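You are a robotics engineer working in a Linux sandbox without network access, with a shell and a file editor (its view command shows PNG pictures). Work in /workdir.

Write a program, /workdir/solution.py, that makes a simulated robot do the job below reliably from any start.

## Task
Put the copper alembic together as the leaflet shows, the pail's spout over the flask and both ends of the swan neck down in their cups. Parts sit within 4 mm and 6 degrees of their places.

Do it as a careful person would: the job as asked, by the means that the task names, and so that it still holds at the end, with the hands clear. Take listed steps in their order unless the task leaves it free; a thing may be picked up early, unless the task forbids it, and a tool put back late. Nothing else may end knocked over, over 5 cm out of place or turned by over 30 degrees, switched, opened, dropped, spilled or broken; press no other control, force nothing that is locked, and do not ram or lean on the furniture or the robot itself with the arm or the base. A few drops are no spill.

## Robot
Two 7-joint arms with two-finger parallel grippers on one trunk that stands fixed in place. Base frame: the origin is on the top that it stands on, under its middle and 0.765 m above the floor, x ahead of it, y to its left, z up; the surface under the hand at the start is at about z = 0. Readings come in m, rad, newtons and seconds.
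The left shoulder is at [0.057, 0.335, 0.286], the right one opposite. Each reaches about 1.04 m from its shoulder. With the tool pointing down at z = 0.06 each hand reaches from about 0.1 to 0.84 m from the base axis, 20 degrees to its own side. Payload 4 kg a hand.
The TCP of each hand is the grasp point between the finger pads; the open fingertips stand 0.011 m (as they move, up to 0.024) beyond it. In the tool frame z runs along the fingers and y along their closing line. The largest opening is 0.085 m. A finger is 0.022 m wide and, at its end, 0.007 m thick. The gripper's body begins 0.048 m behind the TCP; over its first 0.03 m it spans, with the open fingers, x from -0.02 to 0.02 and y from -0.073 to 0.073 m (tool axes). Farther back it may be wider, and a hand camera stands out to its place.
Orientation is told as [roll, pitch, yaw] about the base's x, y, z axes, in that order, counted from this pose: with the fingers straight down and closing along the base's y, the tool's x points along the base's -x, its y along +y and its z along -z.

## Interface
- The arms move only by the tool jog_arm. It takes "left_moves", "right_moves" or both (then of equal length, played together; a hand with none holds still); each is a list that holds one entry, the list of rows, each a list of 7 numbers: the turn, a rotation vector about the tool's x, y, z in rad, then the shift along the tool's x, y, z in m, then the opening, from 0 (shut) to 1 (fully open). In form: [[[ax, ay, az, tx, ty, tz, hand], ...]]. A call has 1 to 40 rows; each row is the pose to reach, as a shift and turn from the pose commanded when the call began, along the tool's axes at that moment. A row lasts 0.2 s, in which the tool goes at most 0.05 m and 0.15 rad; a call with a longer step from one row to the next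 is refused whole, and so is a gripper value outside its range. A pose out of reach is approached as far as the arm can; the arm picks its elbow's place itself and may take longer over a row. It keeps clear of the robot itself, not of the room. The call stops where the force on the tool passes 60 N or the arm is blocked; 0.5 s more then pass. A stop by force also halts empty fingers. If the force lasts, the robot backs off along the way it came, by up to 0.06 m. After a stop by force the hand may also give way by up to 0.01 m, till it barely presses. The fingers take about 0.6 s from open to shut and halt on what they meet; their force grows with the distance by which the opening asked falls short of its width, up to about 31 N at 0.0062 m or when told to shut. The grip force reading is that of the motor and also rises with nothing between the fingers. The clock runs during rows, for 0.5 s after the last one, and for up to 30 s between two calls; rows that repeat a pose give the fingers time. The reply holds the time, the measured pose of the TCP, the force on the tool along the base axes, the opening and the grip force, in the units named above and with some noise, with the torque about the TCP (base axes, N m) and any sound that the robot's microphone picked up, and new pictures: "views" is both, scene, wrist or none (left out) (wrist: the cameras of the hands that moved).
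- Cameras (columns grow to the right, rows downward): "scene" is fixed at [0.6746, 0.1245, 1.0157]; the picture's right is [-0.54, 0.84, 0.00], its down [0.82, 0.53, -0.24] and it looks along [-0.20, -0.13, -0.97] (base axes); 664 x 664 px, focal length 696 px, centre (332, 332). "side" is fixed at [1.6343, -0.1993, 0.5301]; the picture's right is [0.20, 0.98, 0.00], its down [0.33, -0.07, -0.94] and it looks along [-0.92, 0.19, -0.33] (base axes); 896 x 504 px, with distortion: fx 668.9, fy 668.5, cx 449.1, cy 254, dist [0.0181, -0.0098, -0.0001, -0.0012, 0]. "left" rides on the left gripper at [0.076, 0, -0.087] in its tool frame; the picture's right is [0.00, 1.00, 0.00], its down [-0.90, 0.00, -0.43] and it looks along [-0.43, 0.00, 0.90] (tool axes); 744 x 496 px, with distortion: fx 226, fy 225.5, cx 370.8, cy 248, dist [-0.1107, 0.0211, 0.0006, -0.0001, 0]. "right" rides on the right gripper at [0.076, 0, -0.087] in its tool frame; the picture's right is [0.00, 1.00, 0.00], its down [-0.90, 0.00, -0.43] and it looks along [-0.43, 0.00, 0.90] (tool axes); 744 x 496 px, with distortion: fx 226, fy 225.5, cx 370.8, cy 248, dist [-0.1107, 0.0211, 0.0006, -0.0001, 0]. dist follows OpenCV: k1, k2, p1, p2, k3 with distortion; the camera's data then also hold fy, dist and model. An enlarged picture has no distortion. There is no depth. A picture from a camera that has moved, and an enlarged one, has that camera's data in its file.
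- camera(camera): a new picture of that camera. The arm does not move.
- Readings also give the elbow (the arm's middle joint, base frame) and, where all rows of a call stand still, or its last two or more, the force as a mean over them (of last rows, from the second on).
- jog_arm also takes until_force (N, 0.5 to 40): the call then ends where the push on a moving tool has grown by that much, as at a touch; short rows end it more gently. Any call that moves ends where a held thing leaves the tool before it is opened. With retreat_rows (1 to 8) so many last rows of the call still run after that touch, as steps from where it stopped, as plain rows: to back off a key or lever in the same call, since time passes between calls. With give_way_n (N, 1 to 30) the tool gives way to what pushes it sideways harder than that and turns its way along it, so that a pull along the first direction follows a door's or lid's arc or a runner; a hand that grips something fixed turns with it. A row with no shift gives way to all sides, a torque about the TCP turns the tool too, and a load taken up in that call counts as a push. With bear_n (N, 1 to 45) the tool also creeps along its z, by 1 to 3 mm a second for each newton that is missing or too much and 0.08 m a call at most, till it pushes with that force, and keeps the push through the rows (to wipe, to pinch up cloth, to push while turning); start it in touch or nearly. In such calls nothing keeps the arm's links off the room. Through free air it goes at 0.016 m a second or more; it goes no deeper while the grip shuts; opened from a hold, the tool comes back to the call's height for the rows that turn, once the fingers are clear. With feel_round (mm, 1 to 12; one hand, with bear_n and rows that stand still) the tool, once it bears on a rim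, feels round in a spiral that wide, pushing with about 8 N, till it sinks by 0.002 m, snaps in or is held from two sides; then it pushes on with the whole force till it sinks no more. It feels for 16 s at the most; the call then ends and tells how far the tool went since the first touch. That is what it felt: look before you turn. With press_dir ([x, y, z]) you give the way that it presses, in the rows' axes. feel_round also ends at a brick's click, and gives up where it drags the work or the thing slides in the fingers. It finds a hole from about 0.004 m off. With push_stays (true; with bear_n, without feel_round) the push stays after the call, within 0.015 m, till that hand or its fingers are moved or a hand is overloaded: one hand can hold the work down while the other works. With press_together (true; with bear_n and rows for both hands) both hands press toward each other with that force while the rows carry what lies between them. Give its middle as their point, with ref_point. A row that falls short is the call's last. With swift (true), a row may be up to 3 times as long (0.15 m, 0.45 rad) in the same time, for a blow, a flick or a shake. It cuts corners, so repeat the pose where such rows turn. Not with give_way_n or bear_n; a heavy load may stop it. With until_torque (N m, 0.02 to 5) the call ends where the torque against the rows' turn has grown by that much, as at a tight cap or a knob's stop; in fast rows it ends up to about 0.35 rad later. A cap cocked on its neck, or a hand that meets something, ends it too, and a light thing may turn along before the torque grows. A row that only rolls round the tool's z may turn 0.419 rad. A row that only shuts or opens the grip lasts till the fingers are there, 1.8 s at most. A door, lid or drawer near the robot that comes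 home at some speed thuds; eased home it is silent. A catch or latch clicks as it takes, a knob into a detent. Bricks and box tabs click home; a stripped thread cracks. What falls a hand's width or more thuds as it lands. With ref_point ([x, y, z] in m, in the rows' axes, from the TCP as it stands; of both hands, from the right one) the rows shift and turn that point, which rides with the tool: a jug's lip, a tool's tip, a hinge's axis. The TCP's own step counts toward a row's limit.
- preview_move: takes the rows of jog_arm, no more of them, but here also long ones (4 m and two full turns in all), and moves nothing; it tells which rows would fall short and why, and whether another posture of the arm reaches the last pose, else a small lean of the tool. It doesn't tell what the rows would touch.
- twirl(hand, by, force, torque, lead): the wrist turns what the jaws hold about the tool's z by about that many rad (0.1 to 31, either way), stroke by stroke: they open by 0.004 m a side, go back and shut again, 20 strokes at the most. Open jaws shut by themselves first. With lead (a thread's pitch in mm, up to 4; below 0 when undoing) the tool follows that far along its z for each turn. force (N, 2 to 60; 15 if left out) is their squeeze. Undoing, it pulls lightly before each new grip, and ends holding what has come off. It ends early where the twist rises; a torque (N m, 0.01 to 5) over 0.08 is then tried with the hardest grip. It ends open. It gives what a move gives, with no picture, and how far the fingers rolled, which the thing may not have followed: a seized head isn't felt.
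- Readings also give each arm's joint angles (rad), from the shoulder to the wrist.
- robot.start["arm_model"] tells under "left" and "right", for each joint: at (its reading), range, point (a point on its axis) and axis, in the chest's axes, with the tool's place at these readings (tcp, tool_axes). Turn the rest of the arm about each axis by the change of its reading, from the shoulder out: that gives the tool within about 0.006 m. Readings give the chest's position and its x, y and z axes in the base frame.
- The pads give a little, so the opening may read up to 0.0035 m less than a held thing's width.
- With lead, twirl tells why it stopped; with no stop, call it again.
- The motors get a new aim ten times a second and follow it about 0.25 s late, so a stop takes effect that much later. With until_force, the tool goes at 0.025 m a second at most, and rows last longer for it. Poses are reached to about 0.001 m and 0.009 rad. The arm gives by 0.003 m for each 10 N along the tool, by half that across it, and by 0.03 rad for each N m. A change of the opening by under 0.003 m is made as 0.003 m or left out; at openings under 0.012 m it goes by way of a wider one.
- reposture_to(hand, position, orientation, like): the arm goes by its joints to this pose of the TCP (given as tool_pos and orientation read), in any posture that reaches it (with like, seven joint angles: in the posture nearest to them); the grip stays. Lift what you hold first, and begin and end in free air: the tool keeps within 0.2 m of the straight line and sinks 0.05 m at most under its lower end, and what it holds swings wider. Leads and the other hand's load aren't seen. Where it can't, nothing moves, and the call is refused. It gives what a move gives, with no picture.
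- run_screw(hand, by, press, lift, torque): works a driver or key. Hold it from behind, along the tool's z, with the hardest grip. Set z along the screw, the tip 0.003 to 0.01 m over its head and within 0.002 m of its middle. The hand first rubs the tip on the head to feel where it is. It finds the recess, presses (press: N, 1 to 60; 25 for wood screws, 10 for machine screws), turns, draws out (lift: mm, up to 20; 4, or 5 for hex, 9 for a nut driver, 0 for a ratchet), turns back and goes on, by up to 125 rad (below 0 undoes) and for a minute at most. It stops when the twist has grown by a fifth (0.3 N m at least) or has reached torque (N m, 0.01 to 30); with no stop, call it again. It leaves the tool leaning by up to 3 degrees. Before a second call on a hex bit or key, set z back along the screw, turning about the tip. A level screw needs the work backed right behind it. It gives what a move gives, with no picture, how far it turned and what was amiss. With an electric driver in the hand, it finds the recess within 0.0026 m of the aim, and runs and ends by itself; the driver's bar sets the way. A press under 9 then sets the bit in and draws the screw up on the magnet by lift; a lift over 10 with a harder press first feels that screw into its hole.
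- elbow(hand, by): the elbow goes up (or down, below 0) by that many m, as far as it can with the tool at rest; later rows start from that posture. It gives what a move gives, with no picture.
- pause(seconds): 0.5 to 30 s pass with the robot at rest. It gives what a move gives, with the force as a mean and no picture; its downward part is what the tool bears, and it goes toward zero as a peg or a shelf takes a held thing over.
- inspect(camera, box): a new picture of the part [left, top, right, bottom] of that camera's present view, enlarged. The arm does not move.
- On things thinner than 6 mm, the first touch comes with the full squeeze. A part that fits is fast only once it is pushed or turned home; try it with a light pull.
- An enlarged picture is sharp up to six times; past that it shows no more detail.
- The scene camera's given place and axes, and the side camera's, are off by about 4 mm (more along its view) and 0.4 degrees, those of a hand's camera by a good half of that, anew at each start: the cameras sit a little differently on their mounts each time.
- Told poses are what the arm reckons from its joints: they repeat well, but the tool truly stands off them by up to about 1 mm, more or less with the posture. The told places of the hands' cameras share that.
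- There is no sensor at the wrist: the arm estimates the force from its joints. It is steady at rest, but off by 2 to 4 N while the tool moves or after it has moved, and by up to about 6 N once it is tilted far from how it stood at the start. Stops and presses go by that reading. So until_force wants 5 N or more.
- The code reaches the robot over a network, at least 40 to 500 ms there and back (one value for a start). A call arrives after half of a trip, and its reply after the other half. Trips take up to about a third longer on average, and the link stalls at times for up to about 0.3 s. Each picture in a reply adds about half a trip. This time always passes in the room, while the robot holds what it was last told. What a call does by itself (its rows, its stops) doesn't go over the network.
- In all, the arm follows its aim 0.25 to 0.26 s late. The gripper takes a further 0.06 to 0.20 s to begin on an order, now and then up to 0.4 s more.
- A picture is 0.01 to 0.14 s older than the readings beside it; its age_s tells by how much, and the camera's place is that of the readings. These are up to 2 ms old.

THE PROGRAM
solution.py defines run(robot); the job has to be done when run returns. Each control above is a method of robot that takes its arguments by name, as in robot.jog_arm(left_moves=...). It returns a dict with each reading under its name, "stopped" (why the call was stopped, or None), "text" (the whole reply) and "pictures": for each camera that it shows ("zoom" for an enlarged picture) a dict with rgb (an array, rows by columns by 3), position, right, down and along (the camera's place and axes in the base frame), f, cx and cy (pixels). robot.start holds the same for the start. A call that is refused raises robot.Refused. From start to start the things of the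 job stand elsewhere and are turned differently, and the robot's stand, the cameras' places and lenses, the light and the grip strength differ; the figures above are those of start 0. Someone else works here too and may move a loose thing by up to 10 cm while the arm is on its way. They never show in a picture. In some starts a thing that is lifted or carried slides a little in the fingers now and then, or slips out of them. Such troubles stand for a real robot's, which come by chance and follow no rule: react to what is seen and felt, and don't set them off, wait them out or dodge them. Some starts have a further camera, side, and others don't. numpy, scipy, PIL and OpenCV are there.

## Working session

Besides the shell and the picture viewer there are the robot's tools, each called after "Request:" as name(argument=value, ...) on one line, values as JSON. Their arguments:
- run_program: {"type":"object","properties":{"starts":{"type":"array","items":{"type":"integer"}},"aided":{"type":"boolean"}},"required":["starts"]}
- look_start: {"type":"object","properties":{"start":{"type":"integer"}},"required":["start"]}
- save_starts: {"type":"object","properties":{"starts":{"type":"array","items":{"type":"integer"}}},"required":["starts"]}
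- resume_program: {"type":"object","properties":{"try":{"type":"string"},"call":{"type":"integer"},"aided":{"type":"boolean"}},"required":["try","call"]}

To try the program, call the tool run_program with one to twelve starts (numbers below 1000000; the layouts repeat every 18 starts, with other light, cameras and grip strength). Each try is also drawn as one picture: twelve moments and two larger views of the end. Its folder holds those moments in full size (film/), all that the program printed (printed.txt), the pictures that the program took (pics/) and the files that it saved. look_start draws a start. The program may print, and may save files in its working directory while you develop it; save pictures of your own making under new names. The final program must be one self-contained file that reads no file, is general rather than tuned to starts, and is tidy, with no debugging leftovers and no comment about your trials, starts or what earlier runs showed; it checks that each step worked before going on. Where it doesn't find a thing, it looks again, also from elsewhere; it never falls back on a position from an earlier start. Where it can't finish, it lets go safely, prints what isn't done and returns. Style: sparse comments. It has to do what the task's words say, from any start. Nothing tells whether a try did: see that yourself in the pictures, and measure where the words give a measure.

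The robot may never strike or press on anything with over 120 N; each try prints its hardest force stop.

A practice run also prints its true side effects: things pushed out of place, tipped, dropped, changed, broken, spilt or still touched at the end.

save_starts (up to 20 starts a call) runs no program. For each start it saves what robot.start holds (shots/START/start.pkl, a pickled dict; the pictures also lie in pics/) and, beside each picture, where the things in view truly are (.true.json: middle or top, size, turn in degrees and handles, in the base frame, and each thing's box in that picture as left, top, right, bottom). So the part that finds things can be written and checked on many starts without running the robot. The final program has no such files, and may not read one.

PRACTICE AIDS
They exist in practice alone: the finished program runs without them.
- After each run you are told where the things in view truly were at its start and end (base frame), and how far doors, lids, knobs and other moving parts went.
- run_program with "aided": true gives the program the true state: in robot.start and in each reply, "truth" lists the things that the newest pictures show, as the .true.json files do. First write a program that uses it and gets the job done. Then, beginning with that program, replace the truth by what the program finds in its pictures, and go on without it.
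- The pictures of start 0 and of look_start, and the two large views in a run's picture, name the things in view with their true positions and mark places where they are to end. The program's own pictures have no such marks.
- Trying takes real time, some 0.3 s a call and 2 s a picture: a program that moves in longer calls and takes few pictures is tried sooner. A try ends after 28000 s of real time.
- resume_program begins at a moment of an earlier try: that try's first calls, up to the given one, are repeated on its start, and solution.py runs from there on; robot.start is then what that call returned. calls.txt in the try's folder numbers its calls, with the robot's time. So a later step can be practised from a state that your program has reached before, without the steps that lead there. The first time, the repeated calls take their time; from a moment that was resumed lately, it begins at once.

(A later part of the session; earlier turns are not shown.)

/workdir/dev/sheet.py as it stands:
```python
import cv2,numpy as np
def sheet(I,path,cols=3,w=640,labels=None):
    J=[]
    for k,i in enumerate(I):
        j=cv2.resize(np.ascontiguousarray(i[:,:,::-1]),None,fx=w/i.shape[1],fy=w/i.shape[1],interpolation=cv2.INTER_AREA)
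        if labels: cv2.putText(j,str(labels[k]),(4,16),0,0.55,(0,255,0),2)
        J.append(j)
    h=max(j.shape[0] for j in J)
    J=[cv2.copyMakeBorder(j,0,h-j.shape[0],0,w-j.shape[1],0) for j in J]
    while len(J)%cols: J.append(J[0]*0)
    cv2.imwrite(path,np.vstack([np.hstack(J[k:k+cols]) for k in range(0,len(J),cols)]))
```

```bash
cd /workdir && cat src/50_room.py src/60_find.py src/70_table.py
```

```text
# ---------------------------------------------------------------- room to move

class Room:
    """What stands on the table, as heights within growing distances of each spot."""
    CORNER, CELL, CELLS = np.array([-0.1, -0.8]), 2 * MM, np.array([620, 800])
    RINGS = np.array([0, 2, 4, 6, 10, 14, 20, 28, 38, 50, 66, 90]) * MM
    LINK = 0.05
    BUNCH = [0.17, 0.26, 0.45, 0.52], [0.09, 0.16, 0.15, 0.0]

    def __init__(self, things, flowers):
        self.flowers = flowers
        layer = np.zeros(self.CELLS, np.float32)
        for name, pose in things.items():
            points = pose.out(skin(name, 1.8 * MM))
            np.maximum.at(layer, self.cells(points), points[:, 2])
        layers = []
        for growth in np.rint(np.diff(self.RINGS) / self.CELL).astype(int):
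            layer = cv2.dilate(layer, cv2.getStructuringElement(cv2.MORPH_ELLIPSE, (2 * growth + 1,) * 2))
            layers.append(layer)
        self.heights = np.dstack(layers)

    def cells(self, points):
        return tuple(np.clip((points[:, :2] - self.CORNER) / self.CELL, 0, self.CELLS - 1).astype(int).T)

    def clearance(self, points):
        over = np.maximum(points[:, 2:] - self.heights[self.cells(points)], 0)
        return np.hypot(self.RINGS[:-1] + MM, over).min(1)

    def taken(self, points):
        """The share of a thing's ground that others stand on."""
        return np.mean(self.heights[(*self.cells(points), 0)] > points[:, 2].min() + 7 * MM)

    def off_flowers(self, points):
        if self.flowers is None:
            return np.ones(len(points))
        aside = np.linalg.norm(points[:, :2] - self.flowers, axis=1) - np.interp(points[:, 2], *self.BUNCH)
        return np.maximum(aside, points[:, 2] - self.BUNCH[0][-1])

    def strain(self, arm, pose, body):
        """How hard a pose is on the arm and how little room it leaves around the points that ride on the tool."""
        posture = arm.posture(pose)
        if posture is None:
            return np.inf
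        points, (joints, links) = pose.out(body), posture
        wanted = 4 * MM + 0.1 * np.linalg.norm(body, axis=1)
        room = np.r_[np.minimum(self.clearance(points) / wanted, self.off_flowers(points) / 0.03),
                     (np.minimum(self.clearance(links), self.off_flowers(links)) - self.LINK) / 0.03]
        if room.min() < 0.2:
            return np.inf
        lack = np.maximum(1 - room, 0) ** 2
        return 4 * lack.max() + 0.3 * lack.sum() + 0.04 * joints[6] ** 2 + 0.03 / joints[3] ** 2

    def lift(self, points, margin):
        """How far the points have to rise to keep the margin."""
        layer = np.searchsorted(self.RINGS[1:], margin - 1e-6)
        return max(0.0, (self.heights[(*self.cells(points), layer)] + margin - points[:, 2]).max())

    def way(self, arm, goal, body):
        """Legs of poses to the goal: straight up, across like a string drawn over all that is there, and down."""
        length, angle = apart(arm.aim, goal)
        shares = np.linspace(0, 1, int(max(length / 0.012, angle / 0.06)) + 3)
        aside = unit(np.cross(UP, goal.p - arm.aim.p)) * np.sin(np.pi * shares)[:, None]
        line = arm.line(arm.aim, goal, shares)
        for margin, gap in ((0.02, 0.02), (0.01, 0.0)):
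            for bow in (0, 0.05, -0.05, 0.1, -0.1, 0.17, -0.17, 0.25, -0.25):
                poses = [pose.moved(bow * shift) for pose, shift in zip(line, aside)]
                lifts = taut([max(self.lift(pose.out(body), margin),
                                  self.lift(pose.out(np.outer([-0.24, -0.28, -WRIST], UP)), margin + 0.046))
                              for pose in poses])
                poses = [pose.moved(lift * UP) for pose, lift in zip(poses, lifts)]
                if all(self.passes(arm, pose, body, gap) for pose in poses[1:]):
                    return [arm.aim, poses[0]], poses, [poses[-1], goal]
        raise NoWay(f"the {arm.side} arm has no clear way")

    def passes(self, arm, pose, body, gap):
        posture = arm.posture(pose)
        return (posture is not None and self.off_flowers(pose.out(body)).min() > gap
                and min(self.off_flowers(posture[1]).min(), self.clearance(posture[1]).min()) > self.LINK + gap / 2)


def taut(heights):
    """The line of a string drawn over evenly spaced heights."""
    held = [0]
    while held[-1] < len(heights) - 1:
        ahead = np.array(heights[held[-1] + 1:]) - heights[held[-1]]
        held.append(held[-1] + 1 + int(np.argmax(ahead / np.arange(1, len(ahead) + 1))))
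    return np.interp(np.arange(len(heights)), held, np.array(heights)[held])


# ---------------------------------------------------------------- searching the table

class Relief:
    """The edges in several pictures, laid into level planes. They agree at the height of the rim that made them."""

    def __init__(self, views, low, high, cell):
        self.views, self.cell = views, cell
        self.grid = np.dstack(np.meshgrid(*(np.arange(a, b, cell) for a, b in zip(low, high)), [0.0], indexing="ij"))
        self.layers = {}

    def layer(self, level):
        """The direction of the edges, as complex numbers of twice their angle."""
        if level not in self.layers:
            total, count = np.zeros((*self.grid.shape[:2], 2), np.float32), 0.7
            for view in self.views:
                spots = self.grid + 2 * level * self.cell * UP
                coarse = view.shows(view.project(spots[::8, ::8]), -30)
                if not coarse.any():
                    continue
                part = tuple(slice(max(8 * at.min() - 8, 0), 8 * at.max() + 8) for at in np.nonzero(coarse))
                pixels = view.project(spots[part])
                colours = view.sample(pixels, 0.4 * self.cell * view.scale(view.camera.out(0.42 * UP)))
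                dx, dy = (cv2.Scharr(colours, -1, *order, scale=1 / 32) for order in ((0, 1), (1, 0)))
                xx, yy, xy = (np.einsum("ijk,ijk->ij", a, b) for a, b in ((dx, dx), (dy, dy), (dx, dy)))
                shown = np.zeros(total.shape[:2], np.float32)
                shown[part] = view.shows(pixels)
                total[part] += np.dstack([yy - xx, -2 * xy]) * (shown[part] / (xx + yy + 120))[..., None]
                count = count + shown
            self.layers[level] = (total / np.atleast_3d(count)).astype(np.float32)
        return self.layers[level]

    def candidates(self, pieces, stances, count):
        """The likeliest places of a thing, each in the best of the stances, with their scores."""
        size = np.array(self.grid.shape[:2])
        best, choice = np.full(size, -1.0, np.float32), np.zeros(size, int)
        edges = rims(pieces, stances[0].R)
        for index, stance in enumerate(stances):
            points, tangents = edges @ stances[0].R @ stance.R.T
            cells = np.rint((points + stance.p) / self.cell / [1, 1, 2]).astype(int)
            score = np.zeros(size, np.float32)
            for (*shift, level), way in zip(cells, tangents @ [1, 1j, 0]):
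                here = tuple(slice(max(-s, 0), n - max(s, 0)) for s, n in zip(shift, size))
                there = tuple(slice(max(s, 0), n + min(s, 0)) for s, n in zip(shift, size))
                score[here] += cv2.transform(self.layer(level)[there], np.array([[(way ** 2).real, (way ** 2).imag]]))
            score /= len(points)
            choice[score > best] = index
            best = np.maximum(best, score)
        peaks = np.argwhere(best == ndimage.maximum_filter(best, 13))
        peaks = peaks[np.argsort(-best[tuple(peaks.T)])[:count]]
        return [(float(best[i, j]), stances[choice[i, j]].moved(self.grid[i, j])) for i, j in peaks]


def rims(pieces, R, count=120):
    """Level edges of a thing that show from above and around it, with their tangents."""
    found = []
    for angle in np.radians([45, 135, 225, 315]):
        eye = (0.18 * bearing(angle) + 0.42 * UP) @ R
        points, tangents = (np.vstack(x) for x in zip(*(piece.edges(eye, 3 * MM) for piece in pieces)))
        keep = np.abs(tangents @ R[2]) < 0.7
        keep[keep] = ~hidden(points[keep], eye, [(pieces, Pose())])
        found.append(np.stack([points, tangents])[:, keep] @ R.T)
    found = np.hstack(found)
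    return found[:, np.random.default_rng(0).permutation(found.shape[1])[:count]]


def find_flowers(views):
    """Where the leaves in the pictures agree, or None."""
    grid = np.dstack(np.meshgrid(np.arange(0.2, 1.1, 0.01), np.arange(-0.8, 0.8, 0.01), [0.0], indexing="ij"))
    score = np.ones((6, *grid.shape[:2]))
    for view in views:
        red, green, blue = cv2.split(cv2.GaussianBlur(view.rgb.astype(np.float32), (0, 0), 1))
        leaves = cv2.GaussianBlur(np.float32((green > 1.06 * red + 2) & (green > 0.95 * blue)), (0, 0), 4)
        score *= [cv2.remap(leaves, np.float32(view.project(grid + z * UP)), None, cv2.INTER_LINEAR)
                  for z in np.linspace(0.2, 0.3, 6)]
    score = ndimage.gaussian_filter(score.mean(0), 3)
    weight = np.maximum(score - score.max() / 2, 0)
    return np.tensordot(weight, grid, 2)[:2] / weight.sum() if score.max() > 0.03 else None


def likeness(views, name, pose):
    """From 0 to 1, how well the colour at a place suits the thing."""
    points = skin(name, 5 * MM)
    points = pose.out(points[np.random.default_rng(0).permutation(len(points))[:150]])
    colours = np.vstack([view.rgb[tuple(pixels[view.shows(pixels)].astype(int).T[::-1])]
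                         for view, pixels in ((view, view.project(points)) for view in views)])
    red, green, blue = np.median(np.log(colours + 20.0), 0)
    return np.exp(-np.sum((np.subtract((red - green, blue - green, green), TINTS[name]) / [0.3, 0.25, 0.8]) ** 2))


def body_of(name):
    """The pieces of a thing that look the same however it is turned, or all of them."""
    return [piece for piece in SHAPES[name] if piece not in (SPOUT, LEAD, *BARS)]


class Lead:
    """A place where a thing may stand."""

    def __init__(self, name, pose, score, views):
        self.name, self.pose, self.score = name, pose, score
        self.points = pose.out(skin(name, 8 * MM))
        self.views = [view for view in views if view.shows(view.project(self.points[::5])).mean() > 0.5]
        self.tint = likeness(self.views, name, pose) if self.views else 0.0

    @cached_property
    def merit(self):
        """Fits the thing in each picture by itself, and weighs the evidence."""
        pieces, start = body_of(self.name), self.pose
        size = max(1.0, np.ptp(self.points, axis=0).max() / 0.1)
        freedom = [2 * MM * size] * 2 + [0, 0, 0, 0.05 * (size > 1)]
        fits = [refine([view], pieces, slide(view, pieces, start, 6 * MM * size), freedom, (2 * size, size, 1))
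                for view in self.views]
        weights = np.array([fit.seen for fit in fits]) + 1e-6
        evidence = np.array([fit.evidence for fit in fits])
        mean = np.average([np.r_[fit.pose.p, turn_of(fit.pose.R @ start.R.T)] for fit in fits], 0,
                          weights * np.maximum(evidence, 0.01) ** 4)
        self.pose = Pose(mean[:3], turn(mean[3:]) @ start.R)
        return (self.score + np.average(evidence, 0, weights)) * self.tint ** 0.25


# ---------------------------------------------------------------- what is on the table, and how to handle it

FURNITURE = "stand", "tray", "second_tray", "leaflet"
TILTS = np.radians([0, 10, 20, 30, 40, 50, -10, -20, -30])
HEADINGS = np.radians(range(0, 360, 15))


@dataclass
class Plan:
    name: str
    arm: Arm
    held: Pose     # the part in the tool's frame
    spin: float    # how the part is turned at its new place
    cost: float

    @property
    def load(self):
        return self.held.out(skin(self.name, 6 * MM))

    def tool(self, pose, above=0.0):
        """Where the TCP is with the part at that pose, or so high over it."""
        return (pose @ self.held.inv()).moved(above * UP)


def grasp(part, pose, R):
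    """Where the TCP goes for the pads to take the standing part at its grip."""
    tips = max(part.grip - 7, part.floor + 8.5 * np.hypot(*R[:2, 2])) * MM
    return Pose(pose.out((tips - 6 * MM * R[2, 2]) * UP) - R[:, 2] * (fingertip(part.width * MM) - 6 * MM), R)


def rise_of(name):
    """How high over its grip the hand is clear of the part."""
    return max(height_of(name) - (PARTS[name].grip - 40) * MM, 0.06)


class Table:
    """The poses of the things by name, and which parts are seated."""

    def __init__(self, things=(), flowers=None):
        self.things, self.flowers, self.seated = dict(things), flowers, set()

    def room(self, *without):
        return Room({name: pose for name, pose in self.things.items() if name not in without}, self.flowers)

    def screens(self, *without):
        return [(SHAPES[name], pose) for name, pose in self.things.items() if name not in without]

    def trays(self):
        return [pose for name, pose in self.things.items() if SHAPES[name] is TRAY]

    def floor(self, point):
        return 8 * MM * any(np.all(np.abs(tray.into(point)[:2]) < [0.12, 0.15]) for tray in self.trays())

    def distance(self, name, other):
        return np.linalg.norm((self.things[name].p - self.things[other].p)[:2])

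    def on_stand(self, name):
        return name in self.things and self.things[name].p[2] > 15 * MM

    def covered(self, name):
        later = list(PARTS)[list(PARTS).index(name) + 1:]
        over = [self.things[other].out(skin(other, 8 * MM)) for other in later if self.on_stand(other)]
        return any(np.linalg.norm((points - self.things[name].p)[:, :2], axis=1).min() < 0.012 for points in over)

    def seat(self, name):
        """Where the part belongs, given where the things under it were last seen."""
        part = PARTS[name]
        seat = Pose(self.things[part.base].p).spun(self.things["stand"].yaw) @ Pose(np.array(part.seat) * MM)
        if name == "neck":
            first, second = self.things["helmet"].p, self.things["coil"].p
            seat = Pose([*(first + second)[:2] / 2, seat.p[2]]).spun(np.arctan2(*(second - first)[1::-1]))
        return seat

    def leads(self, name, relief):
        if name in FURNITURE or name == "neck":
            stances = [Pose(12 * MM * UP * (name == "neck")).spun(angle) for angle in np.radians(range(0, 360, 2))]
        else:
            stances = [Pose(), Pose(8 * MM * UP)]
        leads = []
        for score, pose in relief.candidates(body_of(name), stances, 50):
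            if len(stances) == 2:
                pose.p[2] = self.floor(pose.p)
            leads.append(Lead(name, pose, score, relief.views))
        return sorted((lead for lead in leads if lead.views), key=lambda lead: -lead.score * lead.tint ** 0.5)

    def search(self, names, relief, bar):
        """Places the things one by one, the surest first, as long as their merit passes the bar."""
        leads = {name: self.leads(name, relief) for name in names}
        while leads:
            room = self.room("rack")
            for view in relief.views:
                view.screens[1:] = self.screens()
            free = ([lead for lead in row if room.taken(lead.points) < 0.15][:3] for row in leads.values())
            best = max(sum(free, []), key=lambda lead: lead.merit, default=None)
            if best is None or best.merit < bar:
                return
            self.things[best.name] = best.pose
            del leads[best.name]

    def plan(self, arms, name, place, ways):
        """The arm and the grip that leave most room, both where the part stands and where it goes, or None."""
        part, pose, room = PARTS[name], self.things[name], self.room(name)
        upright = Pose(pose.p).spun(pose.yaw)
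        taking, leaving = (hand_points(min(part.width * MM + play, OPEN)) for play in (12 * MM, 7 * MM))

        def cost(arm, tool, body, rise):
            return room.strain(arm, tool, body) if arm.posture(tool.moved(rise * UP)) else np.inf

        picks = []
        for arm in arms:
            for heading in (pose.yaw + np.array([0, np.pi]) if name == "neck" else HEADINGS):
                for tilt in TILTS:
                    tool = grasp(part, upright, attitude(heading, tilt))
                    picks.append((cost(arm, tool, taking, rise_of(name) + 0.01) + tilt ** 2 - 0.3 * min(tilt, 0)
                                  - 0.5 * arm.sign * pose.p[1], arm, tool.inv() @ upright))
        best, least = None, np.inf
        for first, arm, held in sorted(picks, key=lambda pick: pick[0]):
            for spin in np.linspace(0, 2 * np.pi, ways, False) if first < least else ():
                total = first + 0.05 * abs(wrap(place.yaw + spin - pose.yaw))
                if total < least:
                    total += cost(arm, place.spun(spin) @ held.inv(), leaving, part.depth * MM + 0.06)
                if total < least:
                    best, least = Plan(name, arm, held, spin, total), total
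        return best

    def free_spots(self, name):
        """Level places in and between the trays where the part can stand, the roomiest first."""
        room, points = self.room(name), skin(name, 8 * MM)
        corners = np.vstack([tray.out([(x, y, 0) for x in (-0.08, 0.08) for y in (-0.11, 0.11)]) for tray in self.trays()])
        hull = cv2.convexHull(np.float32(corners[:, :2]))
        others = np.array([pose.p for other, pose in self.things.items() if other in PARTS and other != name])
        spots = []
        for x in np.arange(corners[:, 0].min(), corners[:, 0].max(), 0.02):
            for y in np.arange(corners[:, 1].min(), corners[:, 1].max(), 0.02):
                spot = np.array([x, y, self.floor([x, y, 0])])
                if cv2.pointPolygonTest(hull, (x, y), False) > 0 and room.lift(points + spot, 0.02) < 0.021:
                    spots.append(spot)
        spots.sort(key=lambda spot: -np.linalg.norm((others - spot)[:, :2], axis=1).min())
        return [Pose(spot) for k, spot in enumerate(spots) if all(np.linalg.norm(spot - s) > 0.03 for s in spots[:k])]

    def detour(self, arms, name):
        """A move of a neighbour, or of the part itself, after which the part can be brought to its seat."""
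        loose = [other for other in PARTS if other in self.things and other not in (*self.seated, name, "neck")]
        for other in sorted(loose, key=lambda other: self.distance(name, other))[:3] + [name] * (name != "neck"):
            for spot in self.free_spots(other)[:6]:
                plan = self.plan(arms, other, spot, 12)
                after = plan and Table({**self.things, other: spot.spun(plan.spin)}, self.flowers)
                if plan and after.plan(arms, name, self.seat(name), PARTS[name].ways):
                    return plan, spot.spun(plan.spin)
        raise Trouble(f"there is no room to handle the {name}")
```

```bash
cd /workdir && cat src/80_job.py dev/tail.py
```

```text
# ---------------------------------------------------------------- the job

LEVEL = np.array([3 * MM, 3 * MM, 0, 0, 0, 0])
TURNING = LEVEL + [0, 0, 0, 0, 0, 0.05]
SWEEP = np.array([(0.34, 0.31, 0), (0.44, 0.16, 0), (0.56, 0.06, 0), (0.68, -0.02, 0), (0.77, -0.14, 0)])
SLANTS = (0, 0), (0.9, 0.12), (-0.9, 0.12)
AREA = (0.1, -0.45), (1.02, 0.6)
MERITS = 1.0, 0.85, 0.75   # what a find needs after one, two and three sweeps
PRESENT = 0.65             # the evidence that it takes to believe a close look
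TRIES = 5


def around(name, pose, margin):
    points = pose.out(skin(name, 8 * MM))
    return (points[:, None] + margin * np.vstack([np.eye(3)[:2], -np.eye(3)[:2]])).reshape(-1, 3)


class Job:
    def __init__(self, robot):
        self.robot = robot
        self.arms = [Arm(robot, side) for side in ("left", "right")]
        self.table = Table()
        self.carried = self.home = None

    # ---- moving

    def travel(self, arm, goal, load=np.zeros((0, 3))):
        """Goes there over all that is known, once the other arm is out of the way."""
        room = self.table.room()
        for other in self.arms:
            if other is not arm and max(apart(other.aim, other.rest)) > 0.03:
                other.follow(room.way(other, other.rest, hand_points(other.width)), 0.03)
        body = np.vstack([hand_points(max(arm.width, arm.opening)), load])
        arm.follow(room.way(arm, goal, body), 0.022 if len(load) else 0.03)

    def look(self, spot, height, swing=0.0, back=0.0):
        """Brings a hand's camera about that high over the spot and that far short of it; gives the arm."""
        room, body = self.table.room(), hand_points(OPEN)
        options = [(abs(short - back) + 0.04 * abs(veer) + higher + 0.03 * (apart(arm.aim, arm.rest)[0] < 0.03)
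                    - 0.15 * arm.sign * spot[1], arm, short, swing + veer, height + higher)
                   for arm in self.arms for short in np.arange(0, 0.5, 0.04) for veer in (0, 0.5, -0.5, 1, -1)
                   for higher in (0, 0.04, 0.08, 0.14)]
        for _, arm, short, veer, high in sorted(options, key=lambda option: option[0]):
            heading = np.arctan2(*(spot - arm.shoulder)[1::-1]) + veer
            R = attitude(heading, 0.18 + np.arctan2(short, high))
            tool = Pose(spot - short * bearing(heading) + high * UP - R @ arm.lens.p, R)
            if room.passes(arm, tool, body, 0.05) and room.lift(tool.out(body), 0.028) == 0:
                try:
                    self.travel(arm, tool)
                    return arm
                except NoWay:
                    pass
        raise Trouble("no hand can get a view")

    # ---- finding

    def survey(self, variant):
        """Finds all that is not on the stand; for what it misses it looks again from elsewhere."""
        table, wides, zooms = self.table, [], []
        wanted = [name for name in PARTS if not table.on_stand(name)]
        if len(wanted) == len(PARTS):
            wanted += FURNITURE
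            left, right = self.arms
            for arm, tool in ((right, Pose((0.34, -0.25, 0.42), attitude(0, 0.55))),
                              (left, Pose((0.42, 0.04, 0.42), attitude(-1.0, 0.85)))):
                self.travel(arm, tool)
                wides.append(arm.overview())
            table.flowers = find_flowers(wides)
        for sweep, bar in enumerate(MERITS):
            if not wanted:
                break
            for spot in SWEEP[::(-1) ** sweep]:
                arm = self.look(spot, 0.42, *SLANTS[(variant + sweep) % len(SLANTS)])
                if set(wanted) & set(FURNITURE):
                    wides.append(arm.overview())
                zooms.append(arm.view(spot + 0.23 * np.array([bearing(angle) for angle in HEADINGS])))
            for name in wanted:
                table.things.pop(name, None)
            table.search([name for name in wanted if name in FURNITURE], Relief(wides, *AREA, 5 * MM), bar)
            if len(table.trays()) == 2 or bar == MERITS[-1]:
                table.search([name for name in wanted if name in PARTS], Relief(zooms, *AREA, 2 * MM), bar)
            wanted = [name for name in wanted if name not in table.things]
        if "neck" in table.things:
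            table.things.setdefault("rack", table.things["neck"])
        if "stand" in wanted:
            raise Trouble("the stand is not to be seen")
        if wides:
            self.examine("stand", 0.2)

    def examine(self, name, height=0.16):
        """Looks straight down on a thing, to tell how it is turned."""
        table, pose = self.table, self.table.things[name]
        arm = self.look(pose.p + height_of(name) * UP, height)
        view = arm.view(around(name, pose, 0.04), table.screens(name))
        pieces = [piece for piece in body_of(name) if piece is not HELIX]
        fit = refine([view], pieces, slide(view, pieces, pose, 10 * MM), LEVEL if name in PARTS else TURNING)
        if name in PARTS:
            part = PARTS[name]
            pose = swivel([view], part.mark, SHAPES[name], fit.pose, np.radians(np.arange(0, 360 / part.ways, 2)))
            fit = refine([view], pieces + part.mark, pose, TURNING)
        self.believe(name, fit, 12 * MM)

    def believe(self, name, fit, leeway):
        if fit.evidence < PRESENT or np.linalg.norm(fit.pose.p - self.table.things[name].p) > leeway:
            raise Trouble(f"the {name} is not where it was")
        self.table.things[name] = fit.pose

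    def locate(self, name, arm, reach):
        """Measures a part that stands before the hand."""
        pose, pieces = self.table.things[name], SHAPES[name]
        if name == "neck" and not self.table.on_stand(name):
            pieces = pieces + SHAPES["rack"]
        view = arm.view(around(name, pose, reach), self.table.screens(name, "rack"))
        fit = refine([view], pieces, slide(view, pieces, pose, reach), TURNING if PARTS[name].mark else LEVEL)
        self.believe(name, fit, 7 * MM)

    def side_view(self, name, pose, arm):
        """A hand sees the neck that it holds only edge on. The idle hand adds a picture, trued up on the helmet."""
        if name != "neck":
            return []
        idle, helmet = self.arms[arm is self.arms[0]], self.table.things["helmet"]
        view = idle.view(np.vstack([around(name, pose, 0.01), around("helmet", helmet, 0.01)]),
                         [(fingers(arm.width), arm.pose)])
        across = np.linalg.svd([helmet.p - view.camera.p])[2][::-1]
        fit = refine([view], SHAPES["helmet"], slide(view, SHAPES["helmet"], helmet, 6 * MM, across[:2]), LEVEL, axes=across.T)
        view.camera = view.camera.moved(helmet.p - fit.pose.p)
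        view.screens += self.table.screens(name)
        return [view] if fit.evidence > PRESENT else []

    def in_hand(self, plan, view=None):
        """Checks that the part is still in the fingers and measures how it sits there now."""
        self.check_grip(plan)
        name, tool = plan.name, plan.arm.pose
        pivot, pose = PARTS[name].grip * MM * UP, tool @ plan.held
        views = [view or plan.arm.view(around(name, pose, 8 * MM), self.table.screens())]
        views += self.side_view(name, pose, plan.arm)
        if name == "neck" and len(views) == 1:
            return None

        def fit_from(pose):
            return refine(views, SHAPES[name], pose, [2 * MM, 0.3 * MM, 1.5 * MM, 0.005, 0.03, 0.005],
                          pivot=pivot, axes=tool.R)

        swung = (pose @ Pose(pivot, turn(angle * tool.R[:, 1] @ pose.R)) @ Pose(-pivot)
                 for angle in np.radians(range(-12, 13, 3)))
        fit, slid = fit_from(pose), max((fit_from(slide(views[-1], SHAPES[name], start, 10 * MM, tool.R.T[[0, 2]]))
                                         for start in swung), key=lambda fit: fit.evidence)
        if slid.evidence > fit.evidence + 0.1:
            fit = slid
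        if fit.evidence < 0.5:
            raise Trouble(f"the {name} has shifted in the hand")
        plan.held = tool.inv() @ fit.pose
        return fit

    def check_grip(self, plan):
        if abs(plan.arm.width - PARTS[plan.name].width * MM) > 5 * MM:
            raise Trouble(f"the {plan.name} is not in the hand")

    def sits(self, name, arm, bar=PRESENT):
        """Whether a part is on its seat; None if it does not show there at all."""
        table, pieces, pose = self.table, SHAPES[name], self.table.things[name]
        views = [arm.view(around(name, pose, 10 * MM), table.screens(name)), *self.side_view(name, pose, arm)]
        fit = refine(views, pieces, slide(views[0], pieces, pose, 8 * MM), [3 * MM] * 3 + [0.03] * 3)
        if fit.evidence < bar:
            return None
        seat = Pose(table.seat(name).p).spun(fit.pose.yaw)
        miss = fit.pose.out(skin(name, 8 * MM)) - seat.out(skin(name, 8 * MM))
        right = bool(np.linalg.norm(miss[:, :2], axis=1).max() < 4.5 * MM and miss[:, 2].max() < 3.5 * MM)
        table.things[name] = seat if right else fit.pose
        return right

    def audit(self):
        """Looks from several sides at what lies topmost on the stand, and strikes off what is not on its seat."""
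        table = self.table
        for name in reversed(PARTS):
            if table.on_stand(name) and not table.covered(name):
                bar, verdicts = PRESENT if name in table.seated else 0.95, []
                for swing, _ in SLANTS:
                    if True not in verdicts:
                        arm = self.look(table.things[name].p + height_of(name) * UP, 0.16, swing, 0.08)
                        verdicts.append(self.sits(name, arm, bar))
                table.seated.discard(name)
                if True in verdicts and (name != "pail" or self.spout_over_flask()):
                    table.seated.add(name)
                elif set(verdicts) == {None}:
                    del table.things[name]

    def spout_over_flask(self):
        self.examine("pail")
        things = self.table.things
        return abs(wrap(things["pail"].yaw - np.arctan2(*(things["flask"].p - things["pail"].p)[1::-1]))) < 0.07

    # ---- handling

    def take(self, plan):
        name, arm, things = plan.name, plan.arm, self.table.things
        arm.opening = OPEN
        self.travel(arm, plan.tool(things[name], rise_of(name)))
        self.locate(name, arm, 15 * MM)
        arm.opening = min((PARTS[name].width + 12) * MM, OPEN)
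        arm.go(plan.tool(things[name], rise_of(name)))
        if not arm.go(plan.tool(things[name]), step=0.012, until_force=9):
            raise Trouble(f"the hand met something by the {name}")
        self.locate(name, arm, 6 * MM)
        if abs(arm.pose.into(plan.tool(things[name]).p)[1]) > 1.2 * MM:
            arm.go(plan.tool(things[name]))
        arm.grip(0)
        self.check_grip(plan)
        self.carried, self.home = plan, things.pop(name)
        plan.held = arm.pose.inv() @ self.home
        plan.held.p[1] -= plan.held.out(PARTS[name].grip * MM * UP)[1]

    def sockets(self, name):
        bases = {PARTS[name].base: PARTS[name].socket}
        return {**bases, "helmet": SHAPES["helmet"]} if name == "neck" else bases

    def lookout(self, plan):
        """A pose beside the seat from which the camera sees the socket past the part."""
        name, arm, table = plan.name, plan.arm, self.table
        room, body = table.room(), np.vstack([hand_points(arm.width), plan.load])
        over = plan.tool(table.seat(name).spun(plan.spin), (PARTS[name].depth + 24) * MM)

        def merit(tool):
            view = View(arm.whole, tool @ arm.lens, [(fingers(arm.width), tool), (SHAPES[name], tool @ plan.held)])
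            sights = []
            for base, pieces in self.sockets(name).items():
                points, _, seen = outline(view, pieces, table.things[base], 5 * MM)
                sights.append(seen and seen * unit(view.camera.p - table.things[base].out(points.mean(0)))[2])
            return min(sights) - np.linalg.norm(tool.p - over.p) - 0.3 * np.linalg.norm(tool.p - arm.aim.p)

        tools = [over.moved(aside * bearing(angle) + higher * UP) for angle in HEADINGS[::2]
                 for aside, higher in ((0.035, 0.0), (0.06, 0.0), (0.09, 0.0), (0.06, 0.04), (0.09, 0.04))]
        return max((tool for tool in tools if room.lift(tool.out(body), 0.014) == 0 and room.passes(arm, tool, body, 0.02)),
                   key=merit, default=over)

    def measure_sockets(self, plan):
        name, arm, things = plan.name, plan.arm, self.table.things
        self.travel(arm, self.lookout(plan), plan.load)
        sockets = self.sockets(name)
        points = [things[base].out(piece.skin(8 * MM)) for base in sockets for piece in sockets[base]]
        view = arm.view(np.vstack(points + [around(name, arm.pose @ plan.held, 8 * MM)]))
        self.in_hand(plan, view)
        view.screens.append((SHAPES[name], arm.pose @ plan.held))
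        for base, pieces in sockets.items():
            self.believe(base, refine([view], pieces, slide(view, pieces, things[base], 7 * MM), LEVEL), 8 * MM)

    def lower(self, plan, place, depth):
        """Lets the part down into a place that deep; tells whether it got to the bottom."""
        arm = plan.arm
        self.travel(arm, plan.tool(place, depth + 24 * MM), plan.load)
        arm.go(plan.tool(place, depth + 8 * MM))
        self.in_hand(plan)
        arm.go(plan.tool(place, depth + 3 * MM))
        for stir in (1.3 * MM, 0):
            arm.go(plan.tool(place, -1.5 * MM), step=0.005, until_force=10)
            self.check_grip(plan)
            if arm.pose.p[2] > plan.tool(place, 2.2 * MM).p[2]:
                self.in_hand(plan)
            short = arm.pose.p[2] - plan.tool(place).p[2]
            if short < 2.2 * MM:
                return True
            if stir:
                arm.jog([plan.tool(place.moved(stir * bearing(angle)), short - 2 * MM) for angle in HEADINGS[::2]])
        return False

    def release(self, plan, place):
        self.table.things[plan.name], self.carried = place, None
        plan.arm.withdraw(rise_of(plan.name))

    def put(self, plan):
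        name, table = plan.name, self.table
        for _ in range(2):
            self.measure_sockets(plan)
            place = table.seat(name).spun(plan.spin)
            if self.lower(plan, place, PARTS[name].depth * MM):
                self.release(plan, place)
                if not self.sits(name, plan.arm) or (name == "pail" and not self.spout_over_flask()):
                    raise Trouble(f"the {name} does not sit right")
                table.seated.add(name)
                return
            plan.arm.go(plan.tool(place, (PARTS[name].depth + 24) * MM))
        raise Trouble(f"the {name} does not go in")

    def mount(self, name):
        """Takes a part to its seat, after making room for that if need be."""
        part, table = PARTS[name], self.table
        if name not in table.things:
            raise Trouble(f"the {name} is not to be seen")
        if part.mark and name != "neck":
            self.examine(name)
        plan = table.plan(self.arms, name, table.seat(name), part.ways)
        if plan is None:
            plan, spot = table.detour(self.arms, name)
            if plan.name == "pail":
                self.examine("pail")
                plan, spot = table.detour(self.arms, name)
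            self.take(plan)
            if not self.lower(plan, spot, 0):
                raise Trouble(f"something is in the way of the {plan.name}")
            self.release(plan, spot)
        else:
            self.take(plan)
            self.put(plan)

    def free_hands(self):
        """Sets down what is still held where it came from, and draws the hands back."""
        plan, table = self.carried, self.table
        if plan and plan.arm.width > 4 * MM:
            hanging = np.vstack([plan.load, plan.load - 0.02 * plan.arm.pose.R[2]])
            self.travel(plan.arm, plan.tool(self.home, 0.05), hanging)
            plan.arm.go(plan.tool(self.home, -1.5 * MM), step=0.005, until_force=8)
            self.release(plan, self.home)
        elif plan:
            self.carried = None
            if PARTS[plan.name].base in table.things:
                seat = table.seat(plan.name).spun(plan.spin)
                if np.linalg.norm((plan.tool(seat).p - plan.arm.pose.p)[:2]) < 0.02:
                    table.things[plan.name] = seat
        for arm in self.arms:
            if arm.opening < OPEN:
                arm.withdraw(0.06)

    def assemble(self):
        """Works through the parts; after any trouble it frees its hands and takes stock again."""
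        table, setbacks = self.table, []
        for arm in self.arms:
            arm.unwind()
            arm.calibrate()
        while len(table.seated) < len(PARTS) and setbacks.count(len(table.seated)) < TRIES and len(setbacks) < 3 * TRIES:
            try:
                self.free_hands()
                self.audit()
                self.survey(max(setbacks.count(len(table.seated)) - 1, 0))
                while len(table.seated) < len(PARTS):
                    self.mount(next(name for name in PARTS if name not in table.seated))
            except (Trouble, self.robot.Refused) as trouble:
                print(f"Setback: {trouble}.")
                setbacks.append(len(table.seated))

    def finish(self):
        try:
            self.free_hands()
            for arm in self.arms:
                self.travel(arm, arm.rest)
        except (Trouble, self.robot.Refused) as trouble:
            print(f"The arms stay where they are: {trouble}.")
        missing = [name for name in PARTS if name not in self.table.seated]
        print("Not in place: " + ", ".join(missing) + "." if missing else "The alembic is put together.")


def run(robot):
    job = Job(robot)
    job.assemble()
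    job.finish()


# ================= development only
import pickle, time as _time, traceback
np.set_printoptions(precision=1,suppress=True,linewidth=250)
NAMES=dict(burner='spirit burner',brazier='iron brazier ring',boiler='copper boiler',sieve='brass sieve',column='lavender column',helmet='onion helmet',flask='blue glass flask',pail='cooling pail',coil='cooling coil',neck='swan neck',stand='alembic stand',leaflet='alembic leaflet')
LOG=open('log.txt','w'); TRUTH={}; RECS=[]; TAG=['']; NOW=[0.0]; CALLS=[0]; LAST={}; JUST=[None]
def log(*a): print(f'[{CALLS[0]} {NOW[0]:.0f}s]',*a,file=LOG,flush=True)
def true_pose(n):
    if NAMES.get(n) not in TRUTH: return None
    t=TRUTH[NAMES[n]]; c=np.array(t['centre']); c[2]=t['foot_top_z'][0]; a=np.radians(t['yaw'])
    if n=='pail': c-=0.016*bearing(a)
    return Pose(c,turn(UP*a))
class Spy:
    def __init__(s,robot): s.robot=robot; s.start=robot.start; s.Refused=robot.Refused; s.note(robot.start,'start',{})
    def note(s,r,name,kw):
        NOW[0]=r.get('time',NOW[0])
        if 'left_tool_pos' in r: LAST.update({k:v for k,v in r.items() if k not in('pictures','truth','arm_model')})
        for t in r.get('truth') or []:
            if t['name'] not in NAMES.values() and not t['name'].startswith('flower'): continue
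            o=TRUTH.get(t['name'])
            if o and (np.abs(np.subtract(o['centre'],t['centre'])).max()>0.0025 or abs(o['tilt']-t['tilt'])>1) and not (JOB[0] and JOB[0].carried and NAMES[JOB[0].carried.name]==t['name']) and not (t['name']==JUST[0] and not JUST.__setitem__(0,None)): log('   MOVED',t['name'],o['centre'],o['yaw'],'->',t['centre'],t['yaw'],t['tilt'])
            TRUTH[t['name']]=t
        if r.get('stopped') or 'reach' in r['text'] or 'sound' in r['text'] or 'thud' in r['text']: log('   !!',name,r.get('stopped'),[l[:160] for l in r['text'].split('\n') if not l.startswith(('time','left_','right_','chest','stopped','left joints','right joints'))],'at',r.get('left_tool_pos') if 'left_moves' in kw else r.get('right_tool_pos'),'rows',len((kw.get('left_moves') or kw.get('right_moves') or [[]])[0]))
        if name!='start':
            for c,p in (r.get('pictures') or {}).items():
                q=dict(p); q['rgb']=None; q['kind']=c
                RECS.append(dict(cam=kw.get('camera'),tag=TAG[0],call=CALLS[0],pic=q,r=dict(LAST),truth=dict(TRUTH),state=STATE()))
    def __getattr__(s,name):
        def call(**kw):
            CALLS[0]+=1
            t=_time.time()
            try: r=getattr(s.robot,name)(**kw); SPENT[name]=SPENT.get(name,0)+_time.time()-t
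            except s.Refused as e: log('   REFUSED',name,str(e)[:200]); raise
            s.note(r,name,kw); return r
        return call
JOB=[None]; SPENT={}
def STATE():
    j=JOB[0]
    return j and dict(things={n:(p.p,p.R) for n,p in j.table.things.items()},lens={a.side:(a.lens.p,a.lens.R) for a in j.arms},flowers=j.table.flowers,held=j.carried and (j.carried.name,j.carried.held.p.copy(),j.carried.held.R.copy()))
def hook(cls,name,after,tag=None):
    f=getattr(cls,name,None)
    if f is None: return
    def g(self,*a,**k):
        if tag: old=TAG[0]; TAG[0]=tag(self,*a)
        t=_time.process_time(); before=after(self,None,a,None) if getattr(after,'pre',0) else None
        try: r=f(self,*a,**k)
        except Trouble as e:
            if not getattr(e,'told',0): e.told=1; log('TROUBLE in',name,':',e)
            raise
        finally:
            if tag: TAG[0]=old
        after(self,r,a,before if getattr(after,'pre',0) else _time.process_time()-t); return r
    setattr(cls,name,g)
def vs(n,pose):
    t=true_pose(n)
    return '' if t is None else f'vs truth {(pose.p-t.p)*1e3} yaw {np.degrees(wrap(pose.yaw-t.yaw)):.0f}'
def fs(f): return f'e{f.evidence:.2f} s{f.seen:.2f}'
def d_plan(j,p,a,t):
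    if p is None: return log('PLAN',a[1],'none cpu %.1f'%t)
    tool=p.tool(j.things[p.name]); put=p.tool(a[2].spun(p.spin))
    log('PLAN',p.name,p.arm.side,np.round(tool.p*1e3),'head %.0f->%.0f tilt %.0f cost %.2f cpu %.1f'%(np.degrees(tool.yaw),np.degrees(put.yaw),np.degrees(np.arcsin(tool.R[2,0])),p.cost,t))
def d_hand(j,f,a,b):
    if b is None: return a[0].held
    g=PARTS[a[0].name].grip*MM*UP; h=a[0].held; d=(h.out(g)-b.out(g))*1e3; r=np.degrees(turn_of(h.R@b.R.T))
    log('  hand',f and fs(f),'shift',d,'turn',r,'w %.1f'%(a[0].arm.width*1e3),'SLID' if max(np.abs(d).max()/1.5,np.abs(r).max())>1 else '')
d_hand.pre=1
def d_bel(j,f,a,b):
    if b is None: log('  see',TAG[0],':',a[0],fs(a[1]),'shift',(a[1].pose.p-j.table.things[a[0]].p)*1e3,vs(a[0],a[1].pose)); return 1
d_bel.pre=1
FITS=[]
_refine=refine
def refine(*a,**k):
    f=_refine(*a,**k); FITS[:]=[f,a[0]]; return f
def d_seat(j,r,a,t):
    f=FITS[0]; log('  sits',a[0],r,fs(f),'off',(f.pose.p-j.table.seat(a[0]).p)*1e3,'lean %.1f'%np.degrees(f.pose.lean),vs(a[0],f.pose),TRUTH.get(NAMES[a[0]],{}).get('foot_top_z'))
def d_str(arm,r,a,b):
    if b is None: return arm.joints.copy()
    if np.abs(b-arm.joints).max()>0.05: log('  straighten',arm.side,np.round(b,2).tolist(),'->',np.round(arm.joints,2).tolist())
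d_str.pre=1
LEADS=[]
_leads=Table.leads
def leads(self,*a):
    r=_leads(self,*a); LEADS.extend(r); return r
Table.leads=leads
def d_search(tb,r,a,t):
    out=[]
    for n in a[0]:
        L=sorted([l for l in LEADS if l.name==n and 'merit' in l.__dict__],key=lambda l:-l.merit)
        mine=[l for l in L if tb.things.get(n) is l.pose]; tp=true_pose(n)
        l=(mine or L or [None])[0]
        if l is None: out.append(n+' NOLEAD'); continue
        e=0 if tp is None else np.linalg.norm(l.pose.p-tp.p)*1e3
        out.append(f'{n[:4]} {l.merit*100:.0f}'+('' if mine else ' MISS')+(f' E{e:.0f}' if e>3 else ''))
    LEADS.clear()
    if out: log('SEARCH',a[2],'|'.join(out),'cpu %.0f'%t)
nop=lambda *a:None
hook(Table,'plan',d_plan); hook(Table,'search',d_search); hook(Table,'detour',lambda j,r,a,t:log('DETOUR',r[0].name,r[1].p*1e3,'cpu %.0f'%t))
hook(Job,'believe',d_bel); hook(Job,'in_hand',d_hand); hook(Job,'sits',d_seat,lambda j,n,*a:'sits '+n)
hook(Job,'take',nop,lambda j,p:'take '+p.name); hook(Job,'put',nop,lambda j,p:'put '+p.name)
hook(Job,'examine',nop,lambda j,n,*a:'examine '+n); hook(Job,'survey',nop,lambda j,*a:'survey'); hook(Job,'audit',nop,lambda j:'audit')
hook(Job,'free_hands',nop,lambda j:'free'); hook(Job,'mount',nop); hook(Job,'look',lambda j,r,a,t:t>1 and log('  look cpu %.1f'%t))
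def d_rel(j,r,a,b):
    if b is None: JUST[0]=NAMES[a[0].name]; return 1
d_rel.pre=1
hook(Job,'release',d_rel)
hook(Arm,'calibrate',lambda arm,f,a,t:log('calib',arm.side,fs(f),f.pose.p*1e3,turn_of(f.pose.R)*1e3),lambda arm:'calib')
hook(Arm,'straighten',d_str)
_go=Arm.go
def go(arm,*goals,**k):
    r=_go(arm,*goals,**k)
    if 'until_force' in k: log('  guarded',r,'err',(arm.pose.p-goals[-1].p)*1e3,'F',arm.force)
    return r
Arm.go=go
_run=run
def run(robot):
    init=Job.__init__
    def new(self,r): init(self,r); JOB[0]=self
    Job.__init__=new; t=_time.time()
    try: _run(Spy(robot))
    except Exception: log(traceback.format_exc()[-900:]); print('EXC',traceback.format_exc()[-300:])
    log('END real %.0f'%(_time.time()-t),JOB[0].table.seated,{k:round(v) for k,v in SPENT.items()},'cpu %.0f'%_time.process_time())
    pickle.dump(RECS,open('recs.pkl','wb'))
```

```bash
cd /workdir && cat dev/lib.py dev/ed.py dev/show.sh build.sh; ls runs; ls dev; ls runs/015* | head -30
```

```text
import sys,glob,pickle,json; sys.path.insert(0,'/workdir/dev')
exec(''.join(open(f).read() for f in sorted(glob.glob('/workdir/src/*.py'))))
from sheet import sheet
np.set_printoptions(precision=2,suppress=True,linewidth=200)
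NAMES=dict(burner='spirit burner',brazier='iron brazier ring',boiler='copper boiler',sieve='brass sieve',column='lavender column',helmet='onion helmet',flask='blue glass flask',pail='cooling pail',coil='cooling coil',neck='swan neck',stand='alembic stand',leaflet='alembic leaflet')
def true_pose(T,n):
    t=T[NAMES[n]]; c=np.array(t['centre']); c[2]=t['foot_top_z'][0]; a=np.radians(t['yaw'])
    if n=='pail': c-=0.016*bearing(a)
    return Pose(c,turn(UP*a))
def tcp_of(r,h): return Pose(r[h+'_tool_pos'],Rotation.from_euler('xyz',r[h+'_orientation']).as_matrix()@np.diag([-1.,1,-1]))
def draw(view,pieces,pose,im=None,k=1,col=(0,255,0),sp=1.5):
    if im is None: im=cv2.resize(view.rgb,None,fx=k,fy=k,interpolation=cv2.INTER_CUBIC)
    P,N,_=outline(view,pieces,pose,sp*MM)
    for u in (view.project(pose.out(P))+0.5)*k-0.5: cv2.circle(im,tuple(np.round(u*8).astype(int)),6,col,-1,cv2.LINE_AA,3)
    return im
def crop(view,pieces,pose,im,k=1,m=15):
    P,N,_=outline(view,pieces,pose,2*MM); U=view.project(pose.out(P))*k
    if not len(U): return im
    c=(U.min(0)+U.max(0))/2; h=(U.max(0)-U.min(0)).max()/2+m
    return cv2.getRectSubPix(im,(int(2*h),int(2*h)),tuple(c.astype(float)))
def recs(run):
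    R=pickle.load(open(f'/workdir/runs/{run}/recs.pkl','rb'))
    F=[f for f in sorted(glob.glob(f'/workdir/runs/{run}/pics/*.png'),key=lambda f:int(f.split('/')[-1].split('_')[0])) if not f.split('/')[-1].startswith('000')]
    assert len(F)==len(R),(len(F),len(R))
    for r,f in zip(R,F): r['file']=f
    return R
def pic_of(r):
    p=dict(r['pic']); p['rgb']=cv2.imread(r['file'])[:,:,::-1].copy(); return p
def view_of(r,screens=()):
    p=pic_of(r)
    if r['cam'] in('left','right'):
        t=tcp_of(r['r'],r['cam']); return View(p,t@Pose(*r['state']['lens'][r['cam']]),[(fingers(r['r'][r['cam']+'_gripper_width']),t),*screens])
    return View(p,None,screens)
def sub(path,a,b,count=1):
    path='/workdir/'+path; s=open(path).read(); assert a in s,(path,a); open(path,'w').write(s.replace(a,b,count))
def between(path,a,b,new):
    path='/workdir/'+path; s=open(path).read(); i=s.index(a); j=s.index(b,i); open(path,'w').write(s[:i]+new+s[j:])
#!/bin/bash
# brief log: troubles, slides, searches and weak evidence
for r in "$@"; do echo "== $r"; cut -c1-215 /workdir/runs/$r/log.txt | awk '
/straighten|calib|PLAN .* cost/ {next}
/SEARCH/ { if ($0 ~ /MISS| E[0-9]|NOLEAD/) print; next }
/guarded True/ {next}
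/the force on the tool changed/ {next}
/  see |  hand |  sits / { if ($0 ~ / e0\.[0-7]| e-|SLID|None|False/) print; next }
{print}'; done
#!/bin/bash
cd /workdir; cat src/*.py > solution.py; for f in "$@"; do cat dev/$f.py >> solution.py; done; python -c "import ast;ast.parse(open('/workdir/solution.py').read())"
002_start0
003_start0
004_start12
005_start12
006_start12
007_start9
008_start9
009_start9
010_start0
010_start1
010_start2
010_start3
010_start5
010_start6
011_start18
011_start19
011_start20
011_start21
011_start22
011_start23
011_start24
011_start25
011_start26
012_start19
012_start20
012_start26
012_start27
012_start28
012_start29
012_start30
012_start31
012_start32
012_start33
012_start34
012_start35
013_start13
013_start2
013_start4
013_start9
014_start4
015_start11
015_start13
015_start36
015_start9
aid.py
ba.py
cam9.npy
collect.py
ed.py
exp_base.py
f1.py
f10.py
f2.py
f3.py
f4.py
f5.py
f6.py
f7.py
f8.py
f9.py
furn0.pkl
furn1.pkl
furn10.pkl
furn11.pkl
furn12.pkl
furn13.pkl
furn14.pkl
furn15.pkl
furn16.pkl
furn17.pkl
furn2.pkl
furn3.pkl
furn4.pkl
furn5.pkl
furn6.pkl
furn7.pkl
furn8.pkl
furn9.pkl
g1.py
g2.py
g3.py
g4.py
g5.py
g6.py
grid.py
lib.py
mont.py
opt.py
sheet.py
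show.sh
src_old
t1.py
t2.py
t3.py
t4.py
t5.py
tab.py
tail.py
v1.py
v2.py
v3.py
runs/015_start11:
calls.txt
film
film.png
log.txt
pics
printed.txt
recs.pkl
solution.py

runs/015_start13:
calls.txt
film
film.png
log.txt
pics
printed.txt
recs.pkl
solution.py

runs/015_start36:
calls.txt
film
film.png
log.txt
pics
printed.txt
recs.pkl
solution.py
```

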